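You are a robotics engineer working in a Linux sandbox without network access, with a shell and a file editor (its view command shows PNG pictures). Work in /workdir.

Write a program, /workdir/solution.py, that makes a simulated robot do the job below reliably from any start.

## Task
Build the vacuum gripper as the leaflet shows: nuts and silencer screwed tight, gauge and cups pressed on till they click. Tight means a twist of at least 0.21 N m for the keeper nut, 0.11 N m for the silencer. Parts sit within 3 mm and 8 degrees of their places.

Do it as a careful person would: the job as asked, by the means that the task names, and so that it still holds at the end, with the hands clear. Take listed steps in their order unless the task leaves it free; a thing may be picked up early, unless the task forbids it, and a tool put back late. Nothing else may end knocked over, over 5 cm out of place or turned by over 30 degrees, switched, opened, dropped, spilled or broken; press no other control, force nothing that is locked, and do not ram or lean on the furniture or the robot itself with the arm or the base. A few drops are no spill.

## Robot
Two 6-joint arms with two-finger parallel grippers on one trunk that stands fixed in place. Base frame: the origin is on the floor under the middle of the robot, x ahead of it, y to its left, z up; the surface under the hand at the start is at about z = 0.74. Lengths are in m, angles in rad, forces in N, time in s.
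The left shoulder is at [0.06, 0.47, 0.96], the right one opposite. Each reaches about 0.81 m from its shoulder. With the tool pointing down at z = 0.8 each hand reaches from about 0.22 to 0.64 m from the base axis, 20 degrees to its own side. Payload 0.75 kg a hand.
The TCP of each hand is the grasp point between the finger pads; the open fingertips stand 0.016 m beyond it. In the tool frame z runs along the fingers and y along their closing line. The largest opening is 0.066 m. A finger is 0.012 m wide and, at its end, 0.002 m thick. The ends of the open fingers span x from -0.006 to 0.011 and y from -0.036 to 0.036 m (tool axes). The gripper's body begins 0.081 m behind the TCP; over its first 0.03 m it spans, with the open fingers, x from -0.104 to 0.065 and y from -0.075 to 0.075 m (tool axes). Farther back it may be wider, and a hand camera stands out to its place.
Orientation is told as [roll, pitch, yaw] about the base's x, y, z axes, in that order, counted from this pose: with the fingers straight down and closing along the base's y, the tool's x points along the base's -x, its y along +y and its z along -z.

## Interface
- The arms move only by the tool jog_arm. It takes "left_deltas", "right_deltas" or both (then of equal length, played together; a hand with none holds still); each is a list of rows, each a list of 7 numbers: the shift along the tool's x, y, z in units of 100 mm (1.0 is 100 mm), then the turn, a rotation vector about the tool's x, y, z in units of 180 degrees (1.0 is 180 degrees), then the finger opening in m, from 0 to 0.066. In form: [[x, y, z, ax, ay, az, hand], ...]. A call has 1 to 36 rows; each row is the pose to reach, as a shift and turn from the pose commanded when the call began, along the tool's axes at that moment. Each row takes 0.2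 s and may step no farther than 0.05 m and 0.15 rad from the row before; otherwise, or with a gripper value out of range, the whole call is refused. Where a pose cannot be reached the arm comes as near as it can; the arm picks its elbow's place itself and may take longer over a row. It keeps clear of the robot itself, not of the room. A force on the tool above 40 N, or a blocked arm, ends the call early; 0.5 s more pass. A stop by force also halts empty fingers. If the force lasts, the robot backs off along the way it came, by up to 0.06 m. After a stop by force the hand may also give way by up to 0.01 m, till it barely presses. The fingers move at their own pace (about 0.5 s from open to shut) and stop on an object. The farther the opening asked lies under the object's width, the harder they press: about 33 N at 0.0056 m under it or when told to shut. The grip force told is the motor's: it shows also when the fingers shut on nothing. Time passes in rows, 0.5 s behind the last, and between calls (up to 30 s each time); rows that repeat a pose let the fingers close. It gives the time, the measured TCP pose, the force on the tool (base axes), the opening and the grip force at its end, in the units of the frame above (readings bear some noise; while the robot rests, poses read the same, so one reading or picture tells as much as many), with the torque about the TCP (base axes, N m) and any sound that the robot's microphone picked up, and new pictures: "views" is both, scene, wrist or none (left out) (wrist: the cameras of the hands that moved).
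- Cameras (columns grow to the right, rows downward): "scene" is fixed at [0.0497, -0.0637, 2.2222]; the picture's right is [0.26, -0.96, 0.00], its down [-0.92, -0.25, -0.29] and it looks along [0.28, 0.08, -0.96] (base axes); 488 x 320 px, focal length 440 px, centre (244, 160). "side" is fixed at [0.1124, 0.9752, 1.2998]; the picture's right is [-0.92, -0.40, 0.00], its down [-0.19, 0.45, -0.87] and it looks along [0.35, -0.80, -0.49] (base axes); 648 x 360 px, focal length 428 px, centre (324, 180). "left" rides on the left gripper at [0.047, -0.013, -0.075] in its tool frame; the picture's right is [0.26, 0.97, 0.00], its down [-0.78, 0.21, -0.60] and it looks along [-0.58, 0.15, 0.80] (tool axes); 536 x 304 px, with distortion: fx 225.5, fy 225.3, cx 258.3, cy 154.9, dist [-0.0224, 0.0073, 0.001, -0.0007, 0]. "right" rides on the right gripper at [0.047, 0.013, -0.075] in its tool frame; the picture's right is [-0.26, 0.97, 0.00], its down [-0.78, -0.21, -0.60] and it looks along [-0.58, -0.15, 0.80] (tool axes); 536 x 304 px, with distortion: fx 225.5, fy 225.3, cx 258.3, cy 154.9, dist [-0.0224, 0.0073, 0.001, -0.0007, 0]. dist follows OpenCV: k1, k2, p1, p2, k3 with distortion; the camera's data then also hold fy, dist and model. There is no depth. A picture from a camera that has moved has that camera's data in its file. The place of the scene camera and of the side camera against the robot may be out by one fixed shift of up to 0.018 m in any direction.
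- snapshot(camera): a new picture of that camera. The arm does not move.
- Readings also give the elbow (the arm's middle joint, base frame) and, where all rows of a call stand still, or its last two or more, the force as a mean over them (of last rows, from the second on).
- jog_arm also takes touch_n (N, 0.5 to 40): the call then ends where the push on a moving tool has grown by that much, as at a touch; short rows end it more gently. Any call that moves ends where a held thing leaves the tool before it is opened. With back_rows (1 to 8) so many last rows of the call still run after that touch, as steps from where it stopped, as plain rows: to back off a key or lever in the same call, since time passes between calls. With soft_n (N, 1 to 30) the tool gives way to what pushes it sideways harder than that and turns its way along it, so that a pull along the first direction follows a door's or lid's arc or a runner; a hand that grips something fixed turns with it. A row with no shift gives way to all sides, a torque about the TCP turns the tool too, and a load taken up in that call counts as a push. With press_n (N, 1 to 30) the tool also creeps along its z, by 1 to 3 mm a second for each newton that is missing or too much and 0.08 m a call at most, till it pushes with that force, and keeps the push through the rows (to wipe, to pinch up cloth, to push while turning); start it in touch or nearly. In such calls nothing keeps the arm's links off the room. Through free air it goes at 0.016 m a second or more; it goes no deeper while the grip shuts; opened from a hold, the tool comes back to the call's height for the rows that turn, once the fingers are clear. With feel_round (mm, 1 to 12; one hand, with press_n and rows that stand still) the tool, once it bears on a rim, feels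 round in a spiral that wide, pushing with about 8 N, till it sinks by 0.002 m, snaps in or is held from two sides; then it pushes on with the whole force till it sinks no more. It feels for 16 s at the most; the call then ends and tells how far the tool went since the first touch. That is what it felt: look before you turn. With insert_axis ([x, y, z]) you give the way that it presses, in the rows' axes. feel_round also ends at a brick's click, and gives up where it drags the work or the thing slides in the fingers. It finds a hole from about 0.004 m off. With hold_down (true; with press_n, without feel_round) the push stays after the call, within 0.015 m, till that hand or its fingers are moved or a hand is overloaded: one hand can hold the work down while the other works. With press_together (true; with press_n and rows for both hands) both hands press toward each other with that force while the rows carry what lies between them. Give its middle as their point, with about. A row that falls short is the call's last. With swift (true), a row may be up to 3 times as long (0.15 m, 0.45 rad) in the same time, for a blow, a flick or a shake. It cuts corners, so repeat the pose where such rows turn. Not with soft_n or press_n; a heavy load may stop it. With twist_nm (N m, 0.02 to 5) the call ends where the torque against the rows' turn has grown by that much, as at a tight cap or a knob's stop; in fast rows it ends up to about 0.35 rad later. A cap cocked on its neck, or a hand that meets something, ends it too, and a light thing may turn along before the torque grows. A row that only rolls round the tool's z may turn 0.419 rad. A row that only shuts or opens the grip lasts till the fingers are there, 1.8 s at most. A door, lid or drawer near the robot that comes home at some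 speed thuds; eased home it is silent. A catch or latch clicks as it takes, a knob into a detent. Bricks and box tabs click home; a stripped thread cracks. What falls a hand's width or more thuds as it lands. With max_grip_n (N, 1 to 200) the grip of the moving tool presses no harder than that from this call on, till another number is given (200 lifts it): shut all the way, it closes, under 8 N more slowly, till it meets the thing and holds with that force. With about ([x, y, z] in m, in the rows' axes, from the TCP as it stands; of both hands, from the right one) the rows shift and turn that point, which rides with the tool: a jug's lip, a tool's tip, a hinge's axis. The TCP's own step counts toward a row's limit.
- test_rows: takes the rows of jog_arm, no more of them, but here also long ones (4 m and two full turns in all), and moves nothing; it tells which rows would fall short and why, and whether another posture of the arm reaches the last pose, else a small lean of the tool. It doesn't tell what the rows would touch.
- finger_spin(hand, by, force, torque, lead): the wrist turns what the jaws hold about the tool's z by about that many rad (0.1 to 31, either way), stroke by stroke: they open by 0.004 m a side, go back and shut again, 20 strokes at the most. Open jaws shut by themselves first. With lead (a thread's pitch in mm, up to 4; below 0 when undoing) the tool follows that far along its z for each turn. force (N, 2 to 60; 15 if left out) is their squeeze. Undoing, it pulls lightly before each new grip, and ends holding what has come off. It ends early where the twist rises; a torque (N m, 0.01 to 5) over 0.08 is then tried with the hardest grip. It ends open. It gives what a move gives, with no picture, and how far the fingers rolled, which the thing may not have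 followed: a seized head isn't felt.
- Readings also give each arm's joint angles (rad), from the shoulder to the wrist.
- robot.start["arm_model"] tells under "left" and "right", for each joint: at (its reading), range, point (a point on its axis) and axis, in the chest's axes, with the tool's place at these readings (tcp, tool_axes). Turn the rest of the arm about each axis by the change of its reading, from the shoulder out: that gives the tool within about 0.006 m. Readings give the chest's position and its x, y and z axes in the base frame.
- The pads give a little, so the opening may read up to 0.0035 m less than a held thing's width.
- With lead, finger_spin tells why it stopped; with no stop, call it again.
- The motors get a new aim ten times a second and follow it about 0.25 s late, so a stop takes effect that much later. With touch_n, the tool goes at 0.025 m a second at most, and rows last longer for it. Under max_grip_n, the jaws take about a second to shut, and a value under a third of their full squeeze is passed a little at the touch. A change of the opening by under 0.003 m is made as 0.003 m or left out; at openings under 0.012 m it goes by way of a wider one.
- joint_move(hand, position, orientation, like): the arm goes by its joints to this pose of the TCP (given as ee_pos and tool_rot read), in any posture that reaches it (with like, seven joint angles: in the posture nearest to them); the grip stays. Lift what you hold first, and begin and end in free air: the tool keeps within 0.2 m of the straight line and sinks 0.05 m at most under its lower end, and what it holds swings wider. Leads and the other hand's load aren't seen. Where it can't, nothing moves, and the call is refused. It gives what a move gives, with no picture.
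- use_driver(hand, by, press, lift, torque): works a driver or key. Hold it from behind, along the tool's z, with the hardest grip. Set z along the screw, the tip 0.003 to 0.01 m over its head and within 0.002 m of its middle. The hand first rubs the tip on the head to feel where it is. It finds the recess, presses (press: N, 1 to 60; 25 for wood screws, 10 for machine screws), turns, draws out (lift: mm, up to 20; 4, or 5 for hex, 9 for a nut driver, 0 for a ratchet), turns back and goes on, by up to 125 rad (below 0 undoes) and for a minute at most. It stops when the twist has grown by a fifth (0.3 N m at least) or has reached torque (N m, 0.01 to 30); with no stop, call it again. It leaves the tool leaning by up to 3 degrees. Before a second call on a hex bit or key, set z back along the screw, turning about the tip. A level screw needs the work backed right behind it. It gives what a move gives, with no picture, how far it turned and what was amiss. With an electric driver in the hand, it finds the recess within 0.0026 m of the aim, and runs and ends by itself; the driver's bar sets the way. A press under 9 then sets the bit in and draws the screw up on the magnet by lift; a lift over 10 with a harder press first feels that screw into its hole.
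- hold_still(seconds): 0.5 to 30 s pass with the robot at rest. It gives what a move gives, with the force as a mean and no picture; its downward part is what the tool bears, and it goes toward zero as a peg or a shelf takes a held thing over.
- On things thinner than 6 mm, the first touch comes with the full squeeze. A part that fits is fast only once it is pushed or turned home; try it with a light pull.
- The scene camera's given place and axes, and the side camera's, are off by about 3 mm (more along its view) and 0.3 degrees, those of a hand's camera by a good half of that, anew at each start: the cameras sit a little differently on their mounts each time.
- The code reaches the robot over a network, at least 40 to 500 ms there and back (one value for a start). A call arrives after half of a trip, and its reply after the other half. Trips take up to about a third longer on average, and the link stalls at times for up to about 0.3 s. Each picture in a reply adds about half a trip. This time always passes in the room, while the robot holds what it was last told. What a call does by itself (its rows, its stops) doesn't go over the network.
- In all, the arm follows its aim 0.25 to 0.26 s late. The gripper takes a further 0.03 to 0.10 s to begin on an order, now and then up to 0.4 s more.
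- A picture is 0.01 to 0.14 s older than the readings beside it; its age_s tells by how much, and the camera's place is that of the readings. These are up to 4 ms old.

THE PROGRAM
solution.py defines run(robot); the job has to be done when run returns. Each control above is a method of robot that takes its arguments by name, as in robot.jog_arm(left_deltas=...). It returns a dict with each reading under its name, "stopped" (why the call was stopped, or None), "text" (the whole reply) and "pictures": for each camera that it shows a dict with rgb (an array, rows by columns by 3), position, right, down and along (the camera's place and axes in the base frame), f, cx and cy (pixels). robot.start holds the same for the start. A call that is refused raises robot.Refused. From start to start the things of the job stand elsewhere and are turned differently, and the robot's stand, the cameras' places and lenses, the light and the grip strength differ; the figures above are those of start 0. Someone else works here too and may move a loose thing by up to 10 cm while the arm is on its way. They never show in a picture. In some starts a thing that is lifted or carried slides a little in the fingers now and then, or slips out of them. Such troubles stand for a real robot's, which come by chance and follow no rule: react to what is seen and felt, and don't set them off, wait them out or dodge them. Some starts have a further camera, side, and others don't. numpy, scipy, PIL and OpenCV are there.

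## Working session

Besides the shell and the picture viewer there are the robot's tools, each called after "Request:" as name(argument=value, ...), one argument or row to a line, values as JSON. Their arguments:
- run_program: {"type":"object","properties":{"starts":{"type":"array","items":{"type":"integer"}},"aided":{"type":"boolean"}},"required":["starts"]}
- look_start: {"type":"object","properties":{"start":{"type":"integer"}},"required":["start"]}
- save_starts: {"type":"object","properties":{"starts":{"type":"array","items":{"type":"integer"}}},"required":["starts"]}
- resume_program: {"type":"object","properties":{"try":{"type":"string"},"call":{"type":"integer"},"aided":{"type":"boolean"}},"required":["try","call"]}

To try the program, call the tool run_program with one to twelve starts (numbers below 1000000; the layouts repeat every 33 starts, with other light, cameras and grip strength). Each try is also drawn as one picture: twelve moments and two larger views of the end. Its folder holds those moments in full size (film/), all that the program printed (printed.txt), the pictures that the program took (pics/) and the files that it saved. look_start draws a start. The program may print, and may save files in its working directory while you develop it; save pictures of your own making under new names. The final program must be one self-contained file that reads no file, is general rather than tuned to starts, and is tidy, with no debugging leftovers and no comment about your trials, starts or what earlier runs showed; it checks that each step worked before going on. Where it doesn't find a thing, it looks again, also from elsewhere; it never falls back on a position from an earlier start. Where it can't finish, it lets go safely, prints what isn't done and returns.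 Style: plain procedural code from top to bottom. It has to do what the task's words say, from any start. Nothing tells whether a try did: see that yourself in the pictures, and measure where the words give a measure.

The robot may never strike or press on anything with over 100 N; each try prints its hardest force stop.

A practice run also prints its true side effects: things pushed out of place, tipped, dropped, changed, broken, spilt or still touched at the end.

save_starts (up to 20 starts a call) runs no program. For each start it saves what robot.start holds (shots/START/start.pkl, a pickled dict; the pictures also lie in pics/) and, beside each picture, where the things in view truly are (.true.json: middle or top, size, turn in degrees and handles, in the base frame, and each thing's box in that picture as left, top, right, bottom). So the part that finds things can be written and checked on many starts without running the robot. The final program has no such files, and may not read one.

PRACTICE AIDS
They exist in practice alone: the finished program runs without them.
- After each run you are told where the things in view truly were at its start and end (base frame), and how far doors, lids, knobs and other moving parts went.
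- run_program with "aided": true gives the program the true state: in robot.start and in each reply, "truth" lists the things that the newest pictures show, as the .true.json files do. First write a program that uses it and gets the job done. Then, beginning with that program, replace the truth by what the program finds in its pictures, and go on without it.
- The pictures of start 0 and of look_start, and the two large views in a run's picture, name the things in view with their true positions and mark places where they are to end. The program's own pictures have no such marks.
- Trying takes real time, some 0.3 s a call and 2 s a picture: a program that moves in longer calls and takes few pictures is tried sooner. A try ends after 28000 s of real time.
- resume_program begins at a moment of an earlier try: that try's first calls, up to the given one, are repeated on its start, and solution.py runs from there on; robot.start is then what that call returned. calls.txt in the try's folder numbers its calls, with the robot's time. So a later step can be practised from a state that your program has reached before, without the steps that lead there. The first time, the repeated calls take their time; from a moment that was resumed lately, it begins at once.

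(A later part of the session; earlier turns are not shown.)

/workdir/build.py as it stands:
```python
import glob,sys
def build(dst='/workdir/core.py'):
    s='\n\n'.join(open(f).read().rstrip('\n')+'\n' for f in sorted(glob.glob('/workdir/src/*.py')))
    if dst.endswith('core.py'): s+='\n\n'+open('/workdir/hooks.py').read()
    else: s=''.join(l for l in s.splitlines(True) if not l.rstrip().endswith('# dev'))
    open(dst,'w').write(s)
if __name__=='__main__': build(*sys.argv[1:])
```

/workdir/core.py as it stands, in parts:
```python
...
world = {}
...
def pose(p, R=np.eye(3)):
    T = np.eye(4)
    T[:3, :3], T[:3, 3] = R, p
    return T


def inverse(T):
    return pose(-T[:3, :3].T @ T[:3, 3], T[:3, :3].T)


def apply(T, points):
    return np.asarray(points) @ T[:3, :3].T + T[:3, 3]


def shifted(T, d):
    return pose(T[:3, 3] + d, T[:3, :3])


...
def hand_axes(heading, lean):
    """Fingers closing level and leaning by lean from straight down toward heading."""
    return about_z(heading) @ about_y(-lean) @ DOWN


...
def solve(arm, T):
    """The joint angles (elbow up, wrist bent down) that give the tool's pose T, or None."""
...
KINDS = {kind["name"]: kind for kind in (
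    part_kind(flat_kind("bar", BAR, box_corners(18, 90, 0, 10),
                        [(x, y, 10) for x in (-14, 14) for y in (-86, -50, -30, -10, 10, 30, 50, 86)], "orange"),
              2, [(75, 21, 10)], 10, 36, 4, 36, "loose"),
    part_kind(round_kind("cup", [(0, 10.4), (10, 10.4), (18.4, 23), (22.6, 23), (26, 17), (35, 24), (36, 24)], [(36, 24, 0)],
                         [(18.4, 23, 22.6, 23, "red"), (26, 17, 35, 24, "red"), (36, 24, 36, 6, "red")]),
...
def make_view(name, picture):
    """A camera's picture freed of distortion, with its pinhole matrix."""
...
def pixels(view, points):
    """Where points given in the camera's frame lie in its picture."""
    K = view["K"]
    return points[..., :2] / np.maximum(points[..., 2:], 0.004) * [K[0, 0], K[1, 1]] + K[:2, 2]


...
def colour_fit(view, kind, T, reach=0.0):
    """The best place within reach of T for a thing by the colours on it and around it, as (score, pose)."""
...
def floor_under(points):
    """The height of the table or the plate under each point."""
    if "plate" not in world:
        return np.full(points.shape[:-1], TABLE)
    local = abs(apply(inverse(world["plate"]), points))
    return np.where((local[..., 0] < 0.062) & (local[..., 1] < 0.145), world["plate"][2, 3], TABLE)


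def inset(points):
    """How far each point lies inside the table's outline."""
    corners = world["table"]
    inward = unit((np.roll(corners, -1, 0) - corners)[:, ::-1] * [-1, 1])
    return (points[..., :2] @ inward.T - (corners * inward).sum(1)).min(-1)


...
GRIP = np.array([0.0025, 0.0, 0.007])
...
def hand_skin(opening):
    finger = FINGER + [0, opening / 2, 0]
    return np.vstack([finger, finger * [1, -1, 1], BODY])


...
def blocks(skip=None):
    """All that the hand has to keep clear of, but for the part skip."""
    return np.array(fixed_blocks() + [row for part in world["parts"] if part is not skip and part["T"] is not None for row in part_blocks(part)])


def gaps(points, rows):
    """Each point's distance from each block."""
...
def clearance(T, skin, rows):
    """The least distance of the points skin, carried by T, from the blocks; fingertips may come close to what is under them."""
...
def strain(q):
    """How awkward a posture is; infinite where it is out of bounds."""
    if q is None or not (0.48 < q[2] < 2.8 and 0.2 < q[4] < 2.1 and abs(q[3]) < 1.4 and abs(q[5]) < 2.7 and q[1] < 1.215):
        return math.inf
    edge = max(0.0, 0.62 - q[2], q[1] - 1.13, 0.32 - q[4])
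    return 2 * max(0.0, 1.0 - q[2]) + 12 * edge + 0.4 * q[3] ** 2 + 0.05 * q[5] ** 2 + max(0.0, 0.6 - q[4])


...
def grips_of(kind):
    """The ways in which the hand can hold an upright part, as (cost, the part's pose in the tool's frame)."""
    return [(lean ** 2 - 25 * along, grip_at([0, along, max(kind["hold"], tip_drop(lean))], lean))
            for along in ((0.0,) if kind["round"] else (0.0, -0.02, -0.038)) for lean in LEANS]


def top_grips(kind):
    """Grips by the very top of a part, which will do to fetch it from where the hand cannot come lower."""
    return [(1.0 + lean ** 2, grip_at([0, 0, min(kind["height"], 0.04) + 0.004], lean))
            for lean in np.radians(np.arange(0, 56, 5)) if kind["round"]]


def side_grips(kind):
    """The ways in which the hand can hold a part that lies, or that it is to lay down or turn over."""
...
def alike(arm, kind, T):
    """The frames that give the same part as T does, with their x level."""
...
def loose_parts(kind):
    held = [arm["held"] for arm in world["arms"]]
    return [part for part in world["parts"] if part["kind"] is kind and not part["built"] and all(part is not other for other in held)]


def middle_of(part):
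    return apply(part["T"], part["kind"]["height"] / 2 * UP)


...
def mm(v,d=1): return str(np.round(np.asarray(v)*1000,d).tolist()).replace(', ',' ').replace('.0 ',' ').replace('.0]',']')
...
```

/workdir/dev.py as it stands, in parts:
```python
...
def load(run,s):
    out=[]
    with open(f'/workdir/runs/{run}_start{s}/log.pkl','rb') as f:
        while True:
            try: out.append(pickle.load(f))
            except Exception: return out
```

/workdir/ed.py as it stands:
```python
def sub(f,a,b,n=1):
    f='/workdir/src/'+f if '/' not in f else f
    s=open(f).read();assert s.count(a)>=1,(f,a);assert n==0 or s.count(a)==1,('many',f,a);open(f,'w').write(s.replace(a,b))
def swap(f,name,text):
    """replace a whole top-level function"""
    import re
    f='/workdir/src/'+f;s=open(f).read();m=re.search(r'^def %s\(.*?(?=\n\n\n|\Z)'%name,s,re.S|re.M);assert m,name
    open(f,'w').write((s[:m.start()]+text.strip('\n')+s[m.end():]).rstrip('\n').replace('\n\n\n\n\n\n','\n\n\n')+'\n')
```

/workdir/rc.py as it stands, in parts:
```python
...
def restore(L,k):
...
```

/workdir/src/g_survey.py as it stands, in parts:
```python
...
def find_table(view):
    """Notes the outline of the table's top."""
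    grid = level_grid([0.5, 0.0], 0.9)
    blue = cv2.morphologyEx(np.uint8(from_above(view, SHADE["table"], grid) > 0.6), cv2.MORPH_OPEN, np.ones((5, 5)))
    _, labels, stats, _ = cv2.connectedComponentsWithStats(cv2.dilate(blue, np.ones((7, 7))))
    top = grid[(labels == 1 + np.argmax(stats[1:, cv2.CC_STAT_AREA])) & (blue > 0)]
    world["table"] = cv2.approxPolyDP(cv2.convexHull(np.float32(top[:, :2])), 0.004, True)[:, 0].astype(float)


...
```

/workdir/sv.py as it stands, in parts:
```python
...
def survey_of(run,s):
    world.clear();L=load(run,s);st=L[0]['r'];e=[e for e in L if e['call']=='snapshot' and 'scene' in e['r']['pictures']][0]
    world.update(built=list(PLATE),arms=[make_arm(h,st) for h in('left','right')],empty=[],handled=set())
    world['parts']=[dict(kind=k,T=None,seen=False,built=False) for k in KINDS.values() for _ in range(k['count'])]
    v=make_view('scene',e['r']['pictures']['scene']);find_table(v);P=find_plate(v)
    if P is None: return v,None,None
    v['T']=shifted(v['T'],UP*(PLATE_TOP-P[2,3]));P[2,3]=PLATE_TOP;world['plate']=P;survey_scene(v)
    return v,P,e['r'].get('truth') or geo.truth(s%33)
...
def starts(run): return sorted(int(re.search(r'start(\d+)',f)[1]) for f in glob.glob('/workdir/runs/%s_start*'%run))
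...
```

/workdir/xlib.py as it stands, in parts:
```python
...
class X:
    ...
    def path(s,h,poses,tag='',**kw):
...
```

View /workdir/v/t.jpg

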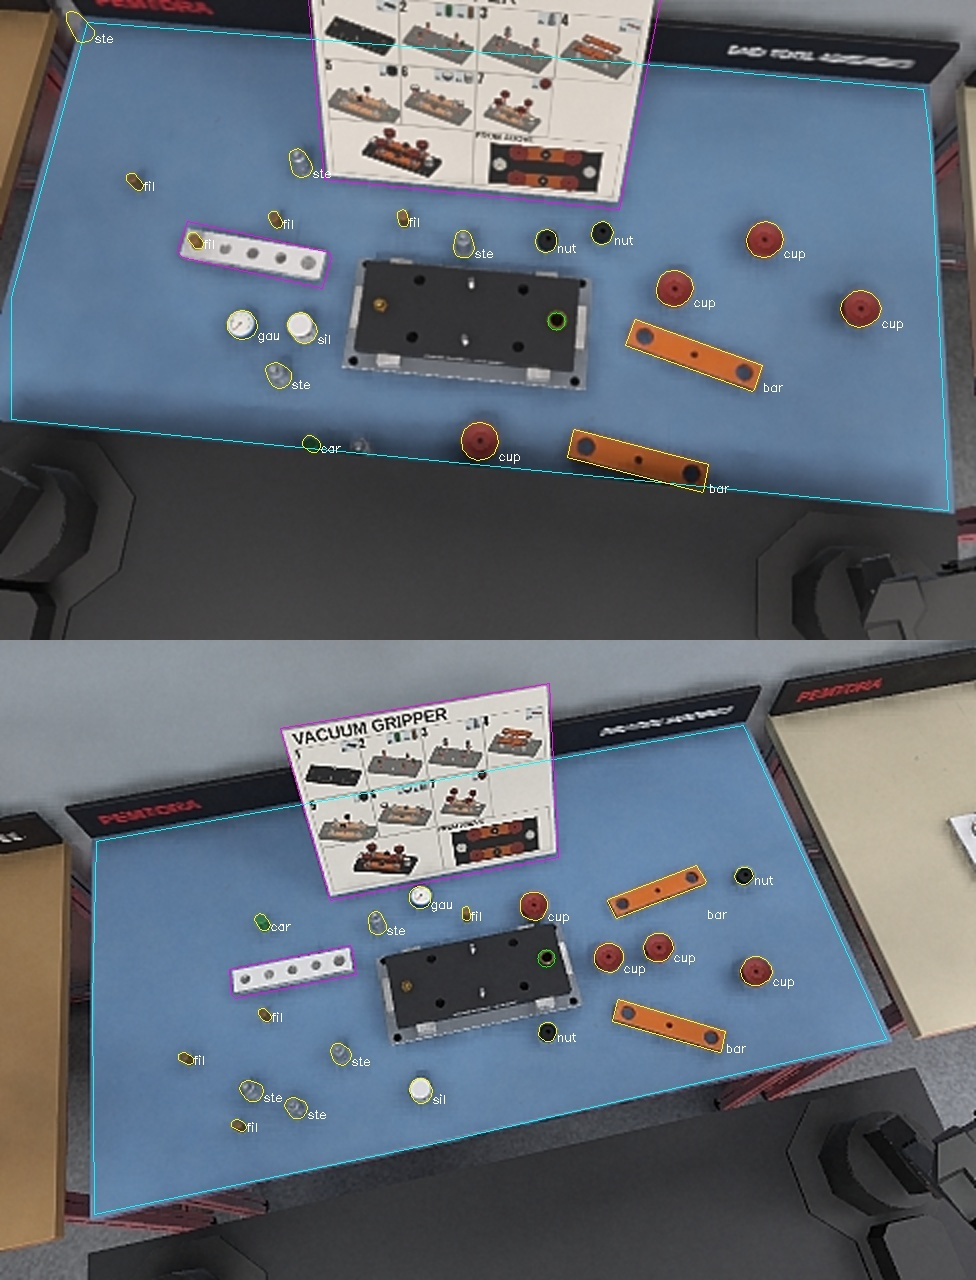

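```bash
cd /workdir; cat > /tmp/t.py <<'E'
import sys;sys.path.insert(0,'/workdir')
from sv import *
for run in ('020','021','025'):
  for s in starts(run):
    v,P,tr=survey_of(run,s);c=world['table']
    ys=np.array([-0.4,0,0.4]);xs=np.arange(0.1,1,0.002)
    print(s,s%33,mm(P[:2,3],0),'near',[round(1000*xs[inset(np.column_stack([xs,0*xs+y]))>0].min()) for y in ys],'far',round(1000*c[:,0].max()),'y',mm([c[:,1].min(),c[:,1].max()],0),'cam',mm(v['T'][:3,3],0),'min inset',round(1000*min(inset(np.array(t['centre'])) for t in tr if t['name'] in NAMES)))
E
python /tmp/t.py; cat runs/025_start*/notes.txt | grep "  part " | awk '{print $4,$5,$8,$9}' | grep -v none | python -c "
import sys,collections,numpy as np
D=collections.defaultdict(list)
for l in sys.stdin:
    a=l.split();D[a[0]+a[1],a[-1][2:]>='0.9'].append(l) if 0 else None
"; cat runs/025_start*/notes.txt | grep -o "part [a-z]* m.*" | awk '{m=substr($3,2)+0; if (m<0.55 || $7!="up1.00") print}' | sort | awk '{printf "%s %s %s %s %s | ", $2,$3,$4,$6,$7} END {print ""}'
```

```text
99 0 [486 95] near [246, 244, 244] far 923 y [-549 735] cam [-16 -103 2200] min inset 33
100 1 [491 144] near [248, 248, 248] far 923 y [-495 786] cam [105 335 1881] min inset 22
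101 2 [489 6] near [246, 244, 244] far 923 y [-636 648] cam [231 33 1882] min inset 33
102 3 [487 -1] near [242, 242, 242] far 920 y [-645 642] cam [209 180 1920] min inset 38
103 4 [485 8] near [242, 242, 242] far 914 y [-627 648] cam [137 124 1945] min inset 40
104 5 [487 -3] near [246, 244, 244] far 914 y [-648 639] cam [805 -46 1875] min inset 46
105 6 [482 -8] near [242, 238, 240] far 917 y [-642 630] cam [606 -156 1881] min inset 74
106 7 [539 56] near [300, 298, 296] far 971 y [-585 702] cam [357 -17 1998] min inset 40
107 8 [476 92] near [234, 234, 234] far 902 y [-543 729] cam [191 162 1895] min inset 45
108 9 [496 203] near [252, 252, 252] far 935 y [-441 846] cam [134 104 1946] min inset 53
109 10 [471 163] near [230, 226, 226] far 911 y [-480 810] cam [62 329 2233] min inset 85
110 11 [430 44] near [190, 190, 192] far 866 y [-597 690] cam [435 47 1939] min inset 72
111 12 [391 -10] near [176, 176, 176] far 827 y [-648 627] cam [502 19 1944] min inset 18
112 13 [440 52] near [198, 200, 200] far 875 y [-591 693] cam [645 -158 1884] min inset 28
113 14 [485 4] near [240, 238, 242] far 926 y [-642 651] cam [155 237 1857] min inset 59
114 15 [481 13] near [240, 240, 240] far 914 y [-621 654] cam [221 180 1855] min inset 52
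115 16 [482 94] near [242, 242, 242] far 917 y [-549 732] cam [675 37 2310] min inset 56
116 17 [486 96] near [242, 238, 240] far 920 y [-546 741] cam [670 104 1863] min inset 48
117 18 [533 -2] near [290, 286, 286] far 974 y [-648 648] cam [183 -4 1933] min inset 29
118 19 [430 55] near [194, 190, 186] far 872 y [-582 636] cam [495 288 1820] min inset 48
119 20 [491 -9] near [246, 244, 248] far 929 y [-651 636] cam [215 113 1909] min inset 76
120 21 [429 48] near [188, 188, 188] far 857 y [-585 687] cam [16 204 2224] min inset 79
121 22 [441 -53] near [202, 202, 204] far 875 y [-696 585] cam [15 12 2212] min inset 97
132 0 [490 108] near [244, 246, 250] far 923 y [-531 750] cam [217 -12 1909] min inset 27
142 10 [496 151] near [252, 252, 252] far 935 y [-495 795] cam [175 252 1905] min inset 58
143 11 [447 49] near [206, 202, 198] far 878 y [-591 690] cam [91 -152 1892] min inset 57
144 12 [393 -2] near [204, 202, 202] far 830 y [-648 636] cam [41 -64 1899] min inset -7
149 17 [488 105] near [244, 246, 248] far 926 y [-540 744] cam [777 99 1828] min inset 42
150 18 [530 12] near [288, 290, 290] far 965 y [-624 654] cam [208 134 1927] min inset 25
151 19 [425 50] near [180, 182, 182] far 821 y [-594 690] cam [568 -32 2216] min inset 53
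152 20 [479 -4] near [236, 232, 234] far 911 y [-645 639] cam [47 70 1862] min inset 89
156 24 [476 49] near [234, 236, 236] far 911 y [-594 687] cam [522 132 1909] min inset 62
158 26 [475 57] near [232, 228, 230] far 911 y [-588 702] cam [16 -139 2214] min inset 58
160 28 [485 44] near [246, 244, 242] far 923 y [-600 690] cam [720 125 1863] min inset 60
164 32 [493 -6] near [248, 244, 252] far 923 y [-645 633] cam [204 183 1826] min inset 49
bar m0.28 n42 c0.11 up1.00 | cartridge m0.21 n21 c0.00 up1.00 | cartridge m0.23 n22 c0.00 up1.00 | filter m0.37 n28 c0.65 up1.00 | filter m0.39 n42 c0.72 up1.00 | filter m0.49 n35 c0.42 up1.00 | filter m0.77 n68 c0.94 up-0.00 | filter m0.80 n81 c0.90 up-0.00 | filter m0.85 n59 c0.96 up-0.00 | filter m0.88 n82 c0.95 up-0.00 | filter m0.91 n56 c0.96 up0.00 | gauge m0.50 n74 c0.84 up1.00 | gauge m0.50 n90 c0.79 up1.00 | stem m0.03 n6 c0.00 up1.00 | stem m0.03 n6 c0.00 up1.00 | stem m0.20 n24 c0.08 up-0.50 | stem m0.22 n27 c0.16 up-0.50 | stem m0.26 n35 c0.41 up-0.50 | stem m0.28 n33 c0.47 up-0.50 | stem m0.28 n42 c0.38 up-0.50 | stem m0.29 n40 c0.40 up-0.50 | stem m0.36 n63 c0.26 up-0.11 | stem m0.36 n64 c0.25 up-0.11 | stem m0.43 n54 c0.66 up-0.11 | stem m0.47 n50 c0.61 up-0.50 | 
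```

```bash
cd /workdir; python - <<'E'
from ed import *
sub('g_survey.py','''    """Notes the outline of the table's top."""''','''    """Notes the outline of the table's top, which may go on in the shade of the robot's stand."""''')
sub('g_survey.py','''    world["table"] = cv2''','''    top = np.vstack([top, top[top[:, 0] < 0.215] * [0, 1, 1] + [0.17, 0, 0]])
    world["table"] = cv2''')
E
python build.py; cat > /tmp/t.py <<'E'
import sys;sys.path.insert(0,'/workdir')
from sv import *
core.say=print
v,P,tr=survey_of('025',144)
core.say=lambda *a:None
world['table colours']
T=pose([0.197+0.008,0.121,0.74])
v=make_view('scene',[e for e in load('025',144) if e['call']=='snapshot'][0]['r']['pictures']['scene'])
print(colour_fit(v,KINDS['stem'],T,0.01))
u=pixels(v,apply(inverse(v['T']),T[:3,3]+[0,0,0.03])).astype(int);print(u,world['table colours'])
print(v['rgb'][u[1]-8:u[1]+8,u[0]-7:u[0]+7,1].astype(int))
E
python /tmp/t.py | grep -vE "scene (bar|cup|nut|fil)"
```

```text
scene cartridge 0.85 [205 184 740] 1.0
scene gauge 0.91 [355 303 740] 1.0
scene silencer 1.00 [359 221 740] 1.0
scene stem 0.99 [293 244 740] 1.0
scene stem 0.98 [504 17 740] 1.0
scene stem 0.97 [605 265 740] 1.0
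scene stem 0.55 [206 117 740] 1.0
(np.float64(0.49644708418158146), array([[1.   , 0.   , 0.   , 0.205],
       [0.   , 1.   , 0.   , 0.116],
       [0.   , 0.   , 1.   , 0.74 ],
       [0.   , 0.   , 0.   , 1.   ]]))
[178 222] {'scene': array([ 95., 122., 153.], dtype=float32)}
[[ 88  91  93  92  94  93  93  91  92  92  92  92  92  90]
 [ 81  83  85  83  86  88  89  87  88  87  88  87  86  86]
 [ 77  78  80  78  81  85  88  87  87  85  84  80  79  82]
 [ 74  74  76  76  77  82  87  86  86  85  84  79  75  80]
 [ 69  70  70  71  75  79  83  83  79  82  82  73  71  77]
 [ 63  65  65  67  72  75  75  79  78  96 100  75  67  74]
 [ 58  59  60  61  70  75  73  76  81  73  75  89  65  67]
 [ 53  53  52  53  71  72  88 103 103  95  71  88  90  75]
 [ 49  50  48  48  71  66  93 101 103  97  69  72  94  74]
 [ 49  50  48  49  75  67  66  94 123  81  59  72 103  78]
 [ 47  47  47  47  61  49  70 136 162  86  65  82  99  86]
 [ 44  45  46  44  50  47  39  63  70  48  76  98  81  86]
 [ 41  41  40  39  33  36  31  38  39  41  76  69  73  82]
 [ 53  50  50  51  44  43  39  34  29  31  48  57  79  84]
 [ 51  50  50  52  51  52  54  54  53  51  50  52  60  55]
 [ 52  51  50  50  50  51  51  51  52  50  50  51  51  50]]
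```

```bash
cd /workdir; cat >> rc.py <<'E'
def state(run,s,k):
    survey_of(run,s);L=load(run,s)
    k=max(j for j in range(min(k+1,len(L))) if L[j]['call']=='snapshot' and L[j]['kw']['camera']!='scene')
    return restore(L,k),L
E
cat > /tmp/t.py <<'E'
import sys;sys.path.insert(0,'/workdir')
from rc import *
def blockers(arm,kind,part,grips,margin):
    rows=blocks(part);skin=hand_skin(kind['width']+margin);out=[]
    for n,(c,g) in enumerate(grips):
        best=None
        for fr in alike(arm,kind,part['T']):
            tool=fr@inverse(g)
            if tool[2,2]>-0.5: continue
            st=max(strain(solve(arm,tool)),strain(solve(arm,shifted(tool,0.05*UP))))
            if st<math.inf:
                cl=clearance(tool,skin,rows)
                if best is None or cl>best[0]:
                    G=gaps(apply(tool,skin),rows);i,j=np.unravel_index(G[:,1:].argmin(),G[:,1:].shape);best=cl,st,round(math.degrees(math.acos(min(1,-tool[2,2])))),mm(skin[i],0),mm(rows[j+1][[0,1,7]],0)
        if best: print('  ',arm['name'],n,'cl %.1f st %.1f'%(best[0]*1000,best[1]),*best[2:])
if __name__=='__main__':
 for s,k in((149,251),(152,286)):
    state('025',s,k);kind=KINDS['filter'];part=loose_parts(kind)[-1]
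    part=[p for p in loose_parts(kind) if floor_under(middle_of(p))==TABLE][0];print(s,mm(part['T'][:3,3]),part['T'][:3,2].round(2),part['seen'])
    print([(p['kind']['name'],mm(p['T'][:2,3],0)) for p in world['parts'] if p['T'] is not None and np.linalg.norm((p['T']-part['T'])[:2,3])<0.17],[mm(np.array(r)[[0,1,2,3,4,5,7]],0) for r in world['furniture'][1:2]+world['furniture'][-1:]])
    for arm in world['arms']: blockers(arm,kind,part,side_grips(kind) if s==149 else grips_of(kind)+top_grips(kind),0.016)
E
cp /tmp/t.py blk.py; python blk.py
```

```text
149 [560.6 263.8 745.9] [0.02 1.   0.  ] True
[('filter', '[531 165]'), ('filter', '[451 166]'), ('filter', '[561 264]'), ('stem', '[595 145]')] ['[736 139 999 -50 100 220 762]', '[573 408 1000 0 23 103 762]']
   left 0 cl -23.5 st 0.5 55 [-104 -5 -125] [573 408 762]
   left 1 cl -13.4 st 0.7 55 [59 9 -69] [573 408 762]
   left 2 cl -18.6 st 0.5 50 [-104 -5 -107] [573 408 762]
   left 3 cl -5.8 st 0.7 50 [16 15 -11] [573 408 762]
   left 4 cl -18.4 st 0.4 45 [-104 -5 -81] [573 408 762]
   left 5 cl -5.6 st 0.6 45 [16 15 -11] [573 408 762]
   left 6 cl -11.4 st 0.4 40 [-104 -16 -81] [573 408 762]
   left 7 cl -5.0 st 0.5 40 [16 15 -11] [573 408 762]
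   left 8 cl -2.9 st 0.3 35 [-10 -15 -11] [573 408 762]
   left 9 cl -3.2 st 0.4 35 [16 15 -11] [573 408 762]
   left 10 cl 1.5 st 0.2 20 [-10 -15 -11] [573 408 762]
   left 11 cl 1.4 st 0.2 20 [16 15 -11] [573 408 762]
   left 12 cl 6.2 st 0.2 0 [-8 -15 -2] [573 408 762]
   left 13 cl 5.9 st 0.1 0 [13 15 -2] [573 408 762]
   left 14 cl 3.4 st 0.3 20 [18 15 -20] [490 95 772]
   left 15 cl -0.8 st 0.2 20 [8 15 16] [490 95 772]
   left 16 cl -2.2 st 0.4 35 [-3 -15 16] [490 95 772]
   left 17 cl -2.2 st 0.3 35 [8 15 16] [490 95 772]
   left 18 cl -2.6 st 0.5 40 [-3 -15 16] [490 95 772]
   left 19 cl -11.4 st 0.4 40 [-104 -16 -81] [573 408 762]
   left 20 cl -2.8 st 0.6 45 [-3 -15 16] [490 95 772]
   left 21 cl -18.1 st 0.4 45 [-104 -5 -81] [573 408 762]
   left 22 cl -5.0 st 0.7 50 [59 0 -69] [573 408 762]
   left 23 cl -18.4 st 0.5 50 [-104 -5 -107] [573 408 762]
   left 24 cl -13.4 st 0.7 55 [59 9 -69] [573 408 762]
   left 25 cl -23.5 st 0.5 55 [-104 -5 -125] [573 408 762]
152 [615 3 740] [0. 0. 1.] False
[('cartridge', '[491 -109]'), ('filter', '[615 3]'), ('filter', '[531 -61]'), ('filter', '[529 79]'), ('stem', '[632 159]')] ['[789 10 1000 0 100 218 762]', '[561 299 1000 0 23 103 762]']
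   left 9 cl -3.6 st 1.2 45 [59 -28 -69] [489 9 786]
   left 19 cl -2.8 st 1.3 45 [65 19 -89] [529 79 803]
   left 20 cl -6.8 st 1.6 50 [59 -28 -69] [489 9 786]
   left 21 cl -13.1 st 1.5 55 [65 -28 -81] [489 9 786]
   right 9 cl -3.7 st 1.5 45 [65 9 -81] [531 -61 802]
   right 19 cl -3.4 st 1.7 45 [59 28 -81] [531 -61 802]
   right 20 cl -6.8 st 1.9 50 [59 -28 -69] [489 9 786]
   right 21 cl -13.1 st 1.7 55 [65 28 -81] [489 9 786]
```

```bash
cd /workdir; cat > /tmp/t.py <<'E'
import sys;sys.path.insert(0,'/workdir')
from rc import *
survey_of('025',152);a=world['arms'][0];print(a['range'].round(3).tolist(),a['upper'],a['fore'],a['tool'],'crank',math.atan2(a['upper'][0],a['upper'][2]))
for lean in (30,35,40,42.5,45,50,55):
    out=[]
    for q1,q2 in((1.215,0.48),(1.235,0.48),(1.25,0.48),(1.25,0.4),(1.3,0.3)):
        best=None
        for R in np.arange(0.6,0.8,0.001):
            Rm=hand_axes(0,math.radians(lean));q=solve(a,pose(a['shoulder']*[1,1,0]+[R,0,0.774]-Rm@GRIP,Rm))
            if q is not None and q[1]<q1 and q[2]>q2: best='%.3f(%.2f %.2f %.2f)'%(R,q[1],q[2],q[4])
        out.append(best)
    print(lean,*out)
E
python /tmp/t.py; python - <<'E'
import sys;sys.path.insert(0,'/workdir')
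from dev import *
for s in (158,152,142,150):
    L=load('025',s);Q=np.array([[e['r'][h+'_joint angles'] for h in('left','right')] for e in L if 'left_joint angles' in e['r']]);print(s,Q[:,:,1].max(0),Q[:,:,3].min(0),Q[:,:,5].min(0),[mm(L[-1]['arms'][h]['offsets'],0) for h in('left','right')],mm(L[-1]['plate'][:3,3]))
E
```

```text
[[-3.054, 3.054], [-1.815, 1.222], [0.035, 3.107], [-3.054, 3.054], [-1.833, 2.199], [-3.054, 3.054]] [ 0.05948341 -0.          0.29998696] 0.30006969190506394 0.1998128624488424 crank 0.1957475581878009
30 0.698(1.21 0.54 0.86) 0.700(1.23 0.50 0.88) 0.701(1.24 0.48 0.89) 0.701(1.24 0.48 0.89) 0.704(1.28 0.40 0.94)
35 0.711(1.21 0.58 0.74) 0.713(1.23 0.55 0.76) 0.715(1.25 0.51 0.78) 0.715(1.25 0.51 0.78) 0.719(1.30 0.40 0.83)
40 0.723(1.21 0.62 0.62) 0.725(1.23 0.58 0.63) 0.727(1.24 0.55 0.65) 0.727(1.24 0.55 0.65) 0.732(1.30 0.44 0.71)
42.5 0.728(1.21 0.64 0.55) 0.731(1.23 0.59 0.57) 0.733(1.25 0.56 0.59) 0.733(1.25 0.56 0.59) 0.737(1.29 0.48 0.63)
45 0.733(1.21 0.66 0.49) 0.736(1.23 0.61 0.51) 0.738(1.25 0.58 0.53) 0.738(1.25 0.58 0.53) 0.743(1.30 0.48 0.58)
50 0.741(1.21 0.70 0.35) 0.744(1.23 0.66 0.38) 0.746(1.24 0.63 0.39) 0.746(1.24 0.63 0.39) 0.752(1.29 0.53 0.44)
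55 0.747(1.21 0.75 0.22) 0.750(1.23 0.71 0.24) 0.753(1.25 0.67 0.26) 0.753(1.25 0.67 0.26) 0.759(1.29 0.58 0.31)
158 [1.136 1.197] [0.576 0.515] [0.271 0.517] ['[-17 -0 1 6 26 6]', '[-3 -4 4 37 -36 1]'] [486.4 56.3 786.7]
152 [1.183 1.173] [0.602 0.539] [0.457 0.63 ] ['[7 5 -5 -74 20 22]', '[40 10 -7 -55 -79 42]'] [489.3 9.1 786.4]
142 [1.157 1.103] [0.515 0.567] [0.475 0.342] ['[10 -1 -5 4 -28 19]', '[-32 -1 -1 35 37 -32]'] [489 144.8 787.3]
150 [1.124 1.117] [0.579 0.452] [0.335 0.463] ['[-31 8 -6 12 63 -35]', '[15 8 -10 15 -49 -6]'] [535.6 11.6 785.4]
```

```bash
cd /workdir; grep -n "strain(" src/*.py; awk '/PLAN filter \[-40 -70\]/,0' runs/025_start152/notes.txt | grep -vE " scene (bar|cup|nut|gauge|sil|stem)" | cut -c1-150 | sed -n 12,24p; awk '/BUILT stem \[-40 -70\]/,/BUILT bar \[-40/' runs/025_start142/notes.txt | grep -vE " scene | part | held |press" | cut -c1-170 | head -70
```

```text
src/f_plan.py:82:def strain(q):
src/f_plan.py:141:    cost = max(strain(solve(arm, T)), strain(solve(arm, shifted(T, rise * UP))))
src/f_plan.py:153:        for least, k in sorted((strain(solve(arm, tool)), k) for k, tool in enumerate(tools) if tool[2, 2] < -0.5):
src/f_plan.py:199:        free = strain(q) < math.inf and q[2] > 0.66 and q[4] > 0.45 and solve(arm, shifted(tool, 0.05 * UP)) is not None
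src/g_survey.py:165:                if strain(solve(arm, T)) < math.inf and clearance(T, skin, rows) > 0.015:
src/g_survey.py:166:                    options.append((strain(solve(arm, T)) + abs(heading - twist) + 2 * (lean + 0.2) ** 2 + 0.5 * parked(arm), arm, T))
 394/562 #278   held m0.90 n142 s1 | m0.91 n143 s0 |  [0 0 -0.2][-2 -4 2]
 397/566 #280 set down [602.5 500.4 738] [9 -5 1000] F [-11.0, 1.0, 4.0] M [0.01, 0.19, 0.15] op 36.5 
 400/569 #283   part gauge m0.86 n133 s3 c0.86 up1.00
 413/582 #286   part filter m0.87 n45 s0 c0.91 up1.00
 413/582 #286 TROUBLE no filter is found that can be taken
 422/594 #289 TROUBLE no filter is found that can be taken
 422/601 #290 TROUBLE no filter is found that can be taken
 422/608 #291 TROUBLE no filter is found that can be taken
 422/614 #292 TROUBLE no filter is found that can be taken
 645/950 #444 BUILT stem [-40 -70]
 654/962 #447 PLAN bar [40 0] right False 3.15 lean 5 from [472 -366 740] to [280 -100 740]
 663/969 #449 approach bar miss [-10.9 1.3 -45.7] turn 10.0 off [-8.6 0.2 1.8]
 666/972 #451 approach bar miss [-1 -0.5 -17.8] turn 11.0 off [-9.2 0.5 1.3]
 668/975 #453 approach bar miss [0.8 -0.1 1.2] turn 9.0 off [-9 0.2 1.3]
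 670/978 #455 approach bar miss [0.4 -0.3 -0.3] turn 7.0 off [-10 -0.1 0.2]
 672/979 #456 closed 35.3
 683/997 #462 set down [280.2 -101 741] [-10 2 1000] F [-5.0, -9.0, 6.0] M [0.06, -0.04, 0.01] op 35.4 
 685/1001 #465 PLAN bar [40 0] left True 0.96 lean 20 from [281 -101 742] to [529 144 791]
 701/1015 #468 approach bar miss [-3.8 -0.4 -48] turn 11.0 off [0.3 0.3 -0]
 704/1019 #470 approach bar miss [0.7 0.3 -15.7] turn 9.0 off [1 0.1 -0.2]
 707/1022 #472 approach bar miss [0.3 0.6 -0.8] turn 11.0 off [0.4 0.3 -1.2]
 709/1025 #473 closed 35.6
 716/1036 #477 offer m0.75 n58 s2 miss [-1.1 -3 -69.2] turn [9 6 -3] TRUE [526 151] foot 858.0 tilt 1 yaw -90.0
 719/1041 #479 offer m0.79 n63 s2 miss [1.3 3 -42.5] turn [9 5 -4] TRUE [524 146] foot 832.0 tilt 1 yaw -90.0
 721/1045 #481 offer m0.76 n62 s1 miss [0.4 0.8 -39.3] turn [9 6 2] TRUE [525 148] foot 829.0 tilt 1 yaw -90.0
 724/1050 #483 offer m0.79 n64 s2 miss [-0.2 -1.1 -38.4] turn [7 6 2] TRUE [525 150] foot 827.0 tilt 0 yaw -90.0
 726/1054 #485 offer m0.78 n63 s2 miss [0.8 -1 -38.8] turn [6 -2 -1] TRUE [525 150] foot 828.0 tilt 0 yaw -90.0
 728/1059 #487 offer m0.76 n64 s1 miss [-0.1 0.3 -38.9] turn [7 -4 -2] TRUE [525 149] foot 828.0 tilt 0 yaw -90.0
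 731/1064 #488 entered 29.0 35.4 F [4.0, 0.0, 14.0] M [0.2, 0.4, -0.16] op 35.6 
 749/1161 #505 SEATED bar [0.4 0.4 0.2] TRUE [526 149] foot 790.0 tilt 0 yaw -90.0
 749/1161 #505 BUILT bar [40 0]
 749/1162 #505 PLAN bar [-40 0] right tow 3.24 lean 25 from [687 -258 740] to [641 -276 740]
 764/1176 #508 approach bar miss [-12.6 -3.1 -53] turn 18.0 off [-7.3 -3.3 0]
 768/1180 #510 approach bar miss [0.5 0.5 -16.8] turn 18.0 off [-7.8 -3.3 0.1]
 770/1183 #512 approach bar miss [1.5 0.7 1.1] turn 10.0 off [-7.5 -3.4 -0.2]
 772/1186 #514 approach bar miss [-1 -0.1 -0.7] turn 8.0 off [-8.1 -3.2 -0.7]
 776/1193 #515 TOWED [585.8 -331 764.2] F [11.0, 3.0, -4.0] M [-0.04, 0.23, -0.03] op 0.0 
 782/1204 #519 PLAN bar [-40 0] right False 3.97 lean 10 from [636 -275 741] to [280 -100 740]
 788/1211 #521 approach bar miss [-1.5 -1.2 -42.2] turn 6.0 off [-0 -1.1 1.1]
 791/1215 #523 approach bar miss [1.9 0.2 -18.4] turn 4.0 off [0.2 -2.1 0.7]
 794/1218 #525 approach bar miss [-0.8 -0.5 -0.5] turn 7.0 off [-0.6 -2.2 0]
 796/1221 #526 closed 35.4
 807/1235 #532 set down [277.7 -100.6 740.3] [12 11 1000] F [-7.0, -8.0, 5.0] M [0.02, -0.19, -0.06] op 35.4 
 809/1239 #535 PLAN bar [-40 0] left True 1.03 lean 20 from [279 -100 741] to [449 145 791]
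 825/1255 #538 approach bar miss [-0.7 1.8 -47.3] turn 10.0 off [2.1 1.1 0.1]
 828/1257 #540 approach bar miss [0.4 0 -16.6] turn 7.0 off [2.3 0.5 0.3]
 830/1260 #542 approach bar miss [-0.1 -0.9 0.2] turn 10.0 off [2.1 0.7 -0.2]
 833/1263 #543 closed 35.3
 839/1275 #547 offer m0.81 n85 s1 miss [0.6 0.8 -68.8] turn [3 5 1] TRUE [445 148] foot 858.0 tilt 0 yaw 90.0
 842/1279 #549 offer m0.80 n98 s0 miss [0.3 0.1 -44.3] turn [5 5 -1] TRUE [445 149] foot 834.0 tilt 0 yaw 90.0
 844/1284 #551 offer m0.81 n102 s0 miss [-0 0.1 -38.6] turn [5 4 -1] TRUE [445 149] foot 828.0 tilt 0 yaw 90.0
 847/1288 #552 entered 29.0 27.6 F [1.0, -1.0, 2.0] M [0.14, 0.18, -0.09] op 35.4 
 850/1298 #553 entered 2.0 3.6 F [2.0, -1.0, 2.0] M [0.12, 0.19, -0.07] op 35.4 
 858/1342 #561 SEATED bar [-0.1 0.6 0.2] TRUE [445 149] foot 790.0 tilt 0 yaw 90.0
 858/1342 #561 BUILT bar [-40 0]
```

```bash
cd /workdir; cat > rep.py <<'E'
"""summary of a run's notes"""
import sys,glob,re
for f in sorted(glob.glob('/workdir/runs/%s_start*/notes.txt'%sys.argv[1])):
    L=open(f).read().split('\n');out=[];last=[];cur=''
    for i,l in enumerate(L):
        n=re.search(r'#(\d+)',l);n=n[1] if n else ''
        if ' PLAN ' in l: cur=l.split('PLAN ')[1].split()[0][:3]
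        for w in('NOT IN','TROUBLE','PLATE MOVED','DROPPED','GONE'):
            if w in l: out.append('%s#%s:%s'%(cur,n,l[l.index(w):][:44]))
        if ' STOP ' in l and 'torque' not in l: out.append('%s#%s:STOP%s'%(cur,n,l[l.index('):')+2:][:50] if '):' in l else l[-60:]))
        if 'SLID' in l:
            m=re.search(r'SLID \[(.*?)\]\[(.*?)\]',l)
            if m and (max(abs(float(x)) for x in m[1].split())>3 or max(abs(float(x)) for x in m[2].split())>80): out.append('%s#%s:%s'%(cur,n,m[0]))
        if 'turned' in l: last.append(l)
        if 'BUILT nut' in l or 'BUILT silencer' in l:
            at=[x for x in L[:i] if '   at [' in x][-1]
            out.append('%s:t%s,Mz%s,z%s'%(l.split('BUILT ')[1][:3],re.search(r'total ([\d.]+)',last[-1])[1],'/'.join(re.search(r'M \[.*?, .*?, (.*?)\]',x)[1] for x in last[-2:]),re.search(r'at \[\S+ \S+ (\S+)\]',at)[1]));last=[]
        if ' TOP ' in l and cur in('gau','cup'): out.append('%s:%s'%(cur,l[l.index('TOP'):]))
    print(re.search(r'start(\d+)',f)[1],'snaps',sum('snap' in l or 'click' in l for l in L),' | '.join(out))
E
python rep.py 025
```

```text
132 snaps 5 ste#406:NOT IN | nut:t29.9,Mz-0.29/-0.07,z0.1 | nut:t31.6,Mz-0.3/-0.3,z-0.6 | sil:t17.7,Mz-0.24/-0.08,z0.8
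142 snaps 5 nut#627:STOP the held thing left the tool; the commanded pose  | nut:t31.3,Mz-0.45/-0.04,z0.1 | nut:t28.9,Mz-0.29/-0.16,z-0.5 | sil:t17.1,Mz-0.22/-0.03,z0.1
143 snaps 5 car#26:GONE cartridge [577 -34 756] | car#26:TROUBLE the cartridge is not as it was seen | nut:t31.2,Mz-0.3/-0.04,z-0.5 | nut:t31.2,Mz-0.31/-0.2,z-0.3 | sil:t17.5,Mz-0.12/-0.26,z0.1
144 snaps 0 ste#308:GONE stem [286 247 765] | ste#308:TROUBLE the stem is not as it was seen | ste#415:GONE stem [783 -644 756] | ste#415:TROUBLE no stem is found that can be taken | ste#424:GONE stem [796 -644 756] | ste#424:TROUBLE no stem is found that can be taken | ste#431:GONE stem [246 -664 753] | ste#431:TROUBLE the stem is not as it was seen | ste#436:TROUBLE no stem is found that can be taken | ste#439:TROUBLE no stem is found that can be taken | ste#440:TROUBLE no stem is found that can be taken
149 snaps 0 fil#186:TROUBLE the filter is not as it was seen | fil#251:TROUBLE no filter is found that can be taken | fil#254:TROUBLE no filter is found that can be taken | fil#255:TROUBLE no filter is found that can be taken | fil#256:TROUBLE no filter is found that can be taken | fil#257:TROUBLE no filter is found that can be taken
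150 snaps 5 fil#266:TROUBLE the filter is not as it was seen | ste#378:NOT IN | bar#525:SLID [0.8 -0.8 4.9][-0 6 3] | nut:t39.3,Mz-0.26/-0.16,z0.7 | nut:t31.4,Mz-0.46/-0.12,z-0 | sil:t17.0,Mz-0.22/-0.28,z0.3
151 snaps 5 nut:t31.7,Mz-0.42/-0.39,z0 | nut:t30.8,Mz-0.35/-0.26,z0.1 | sil:t18.0,Mz-0.21/-0.11,z0.5
152 snaps 0 fil#286:TROUBLE no filter is found that can be taken | fil#289:TROUBLE no filter is found that can be taken | fil#290:TROUBLE no filter is found that can be taken | fil#291:TROUBLE no filter is found that can be taken | fil#292:TROUBLE no filter is found that can be taken
156 snaps 5 fil#287:STOP the force on the tool passed its limit at 44 N (t | nut:t33.0,Mz-0.44/-0.16,z0.9 | nut:t31.2,Mz-0.34/-0.11,z-0.4 | gau#754:GONE gauge [345 171 754] | gau#754:TROUBLE the fingers did not close on the gau | sil:t18.1,Mz-0.2/-0.22,z0.5
158 snaps 5 bar#445:TROUBLE the bar is not as it was seen | bar#495:NOT IN | nut:t30.9,Mz-0.37/-0.19,z0.2 | nut:t31.6,Mz-0.41/-0.26,z0.2 | sil:t16.2,Mz-0.24/-0.21,z0.6
160 snaps 5 nut:t32.3,Mz-0.43/0.21,z-0.4 | nut:t32.4,Mz-0.36/-0.04,z-0.3 | sil:t18.1,Mz-0.19/-0.17,z0.4
164 snaps 5 bar#552:PLATE MOVED [267.9 109.9 0][0 -0 215] | bar#552:GONE nut [741 -138 754] | bar#554:TROUBLE no nut is found that can be taken | bar#557:PLATE MOVED [-267.3 -109.6 0][0 0 -204] | nut:t31.4,Mz-0.47/-0.23,z0.4 | nut:t33.6,Mz0.54/-0.17,z0.4 | sil:t15.2,Mz0.03/-0.18,z0.6
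```

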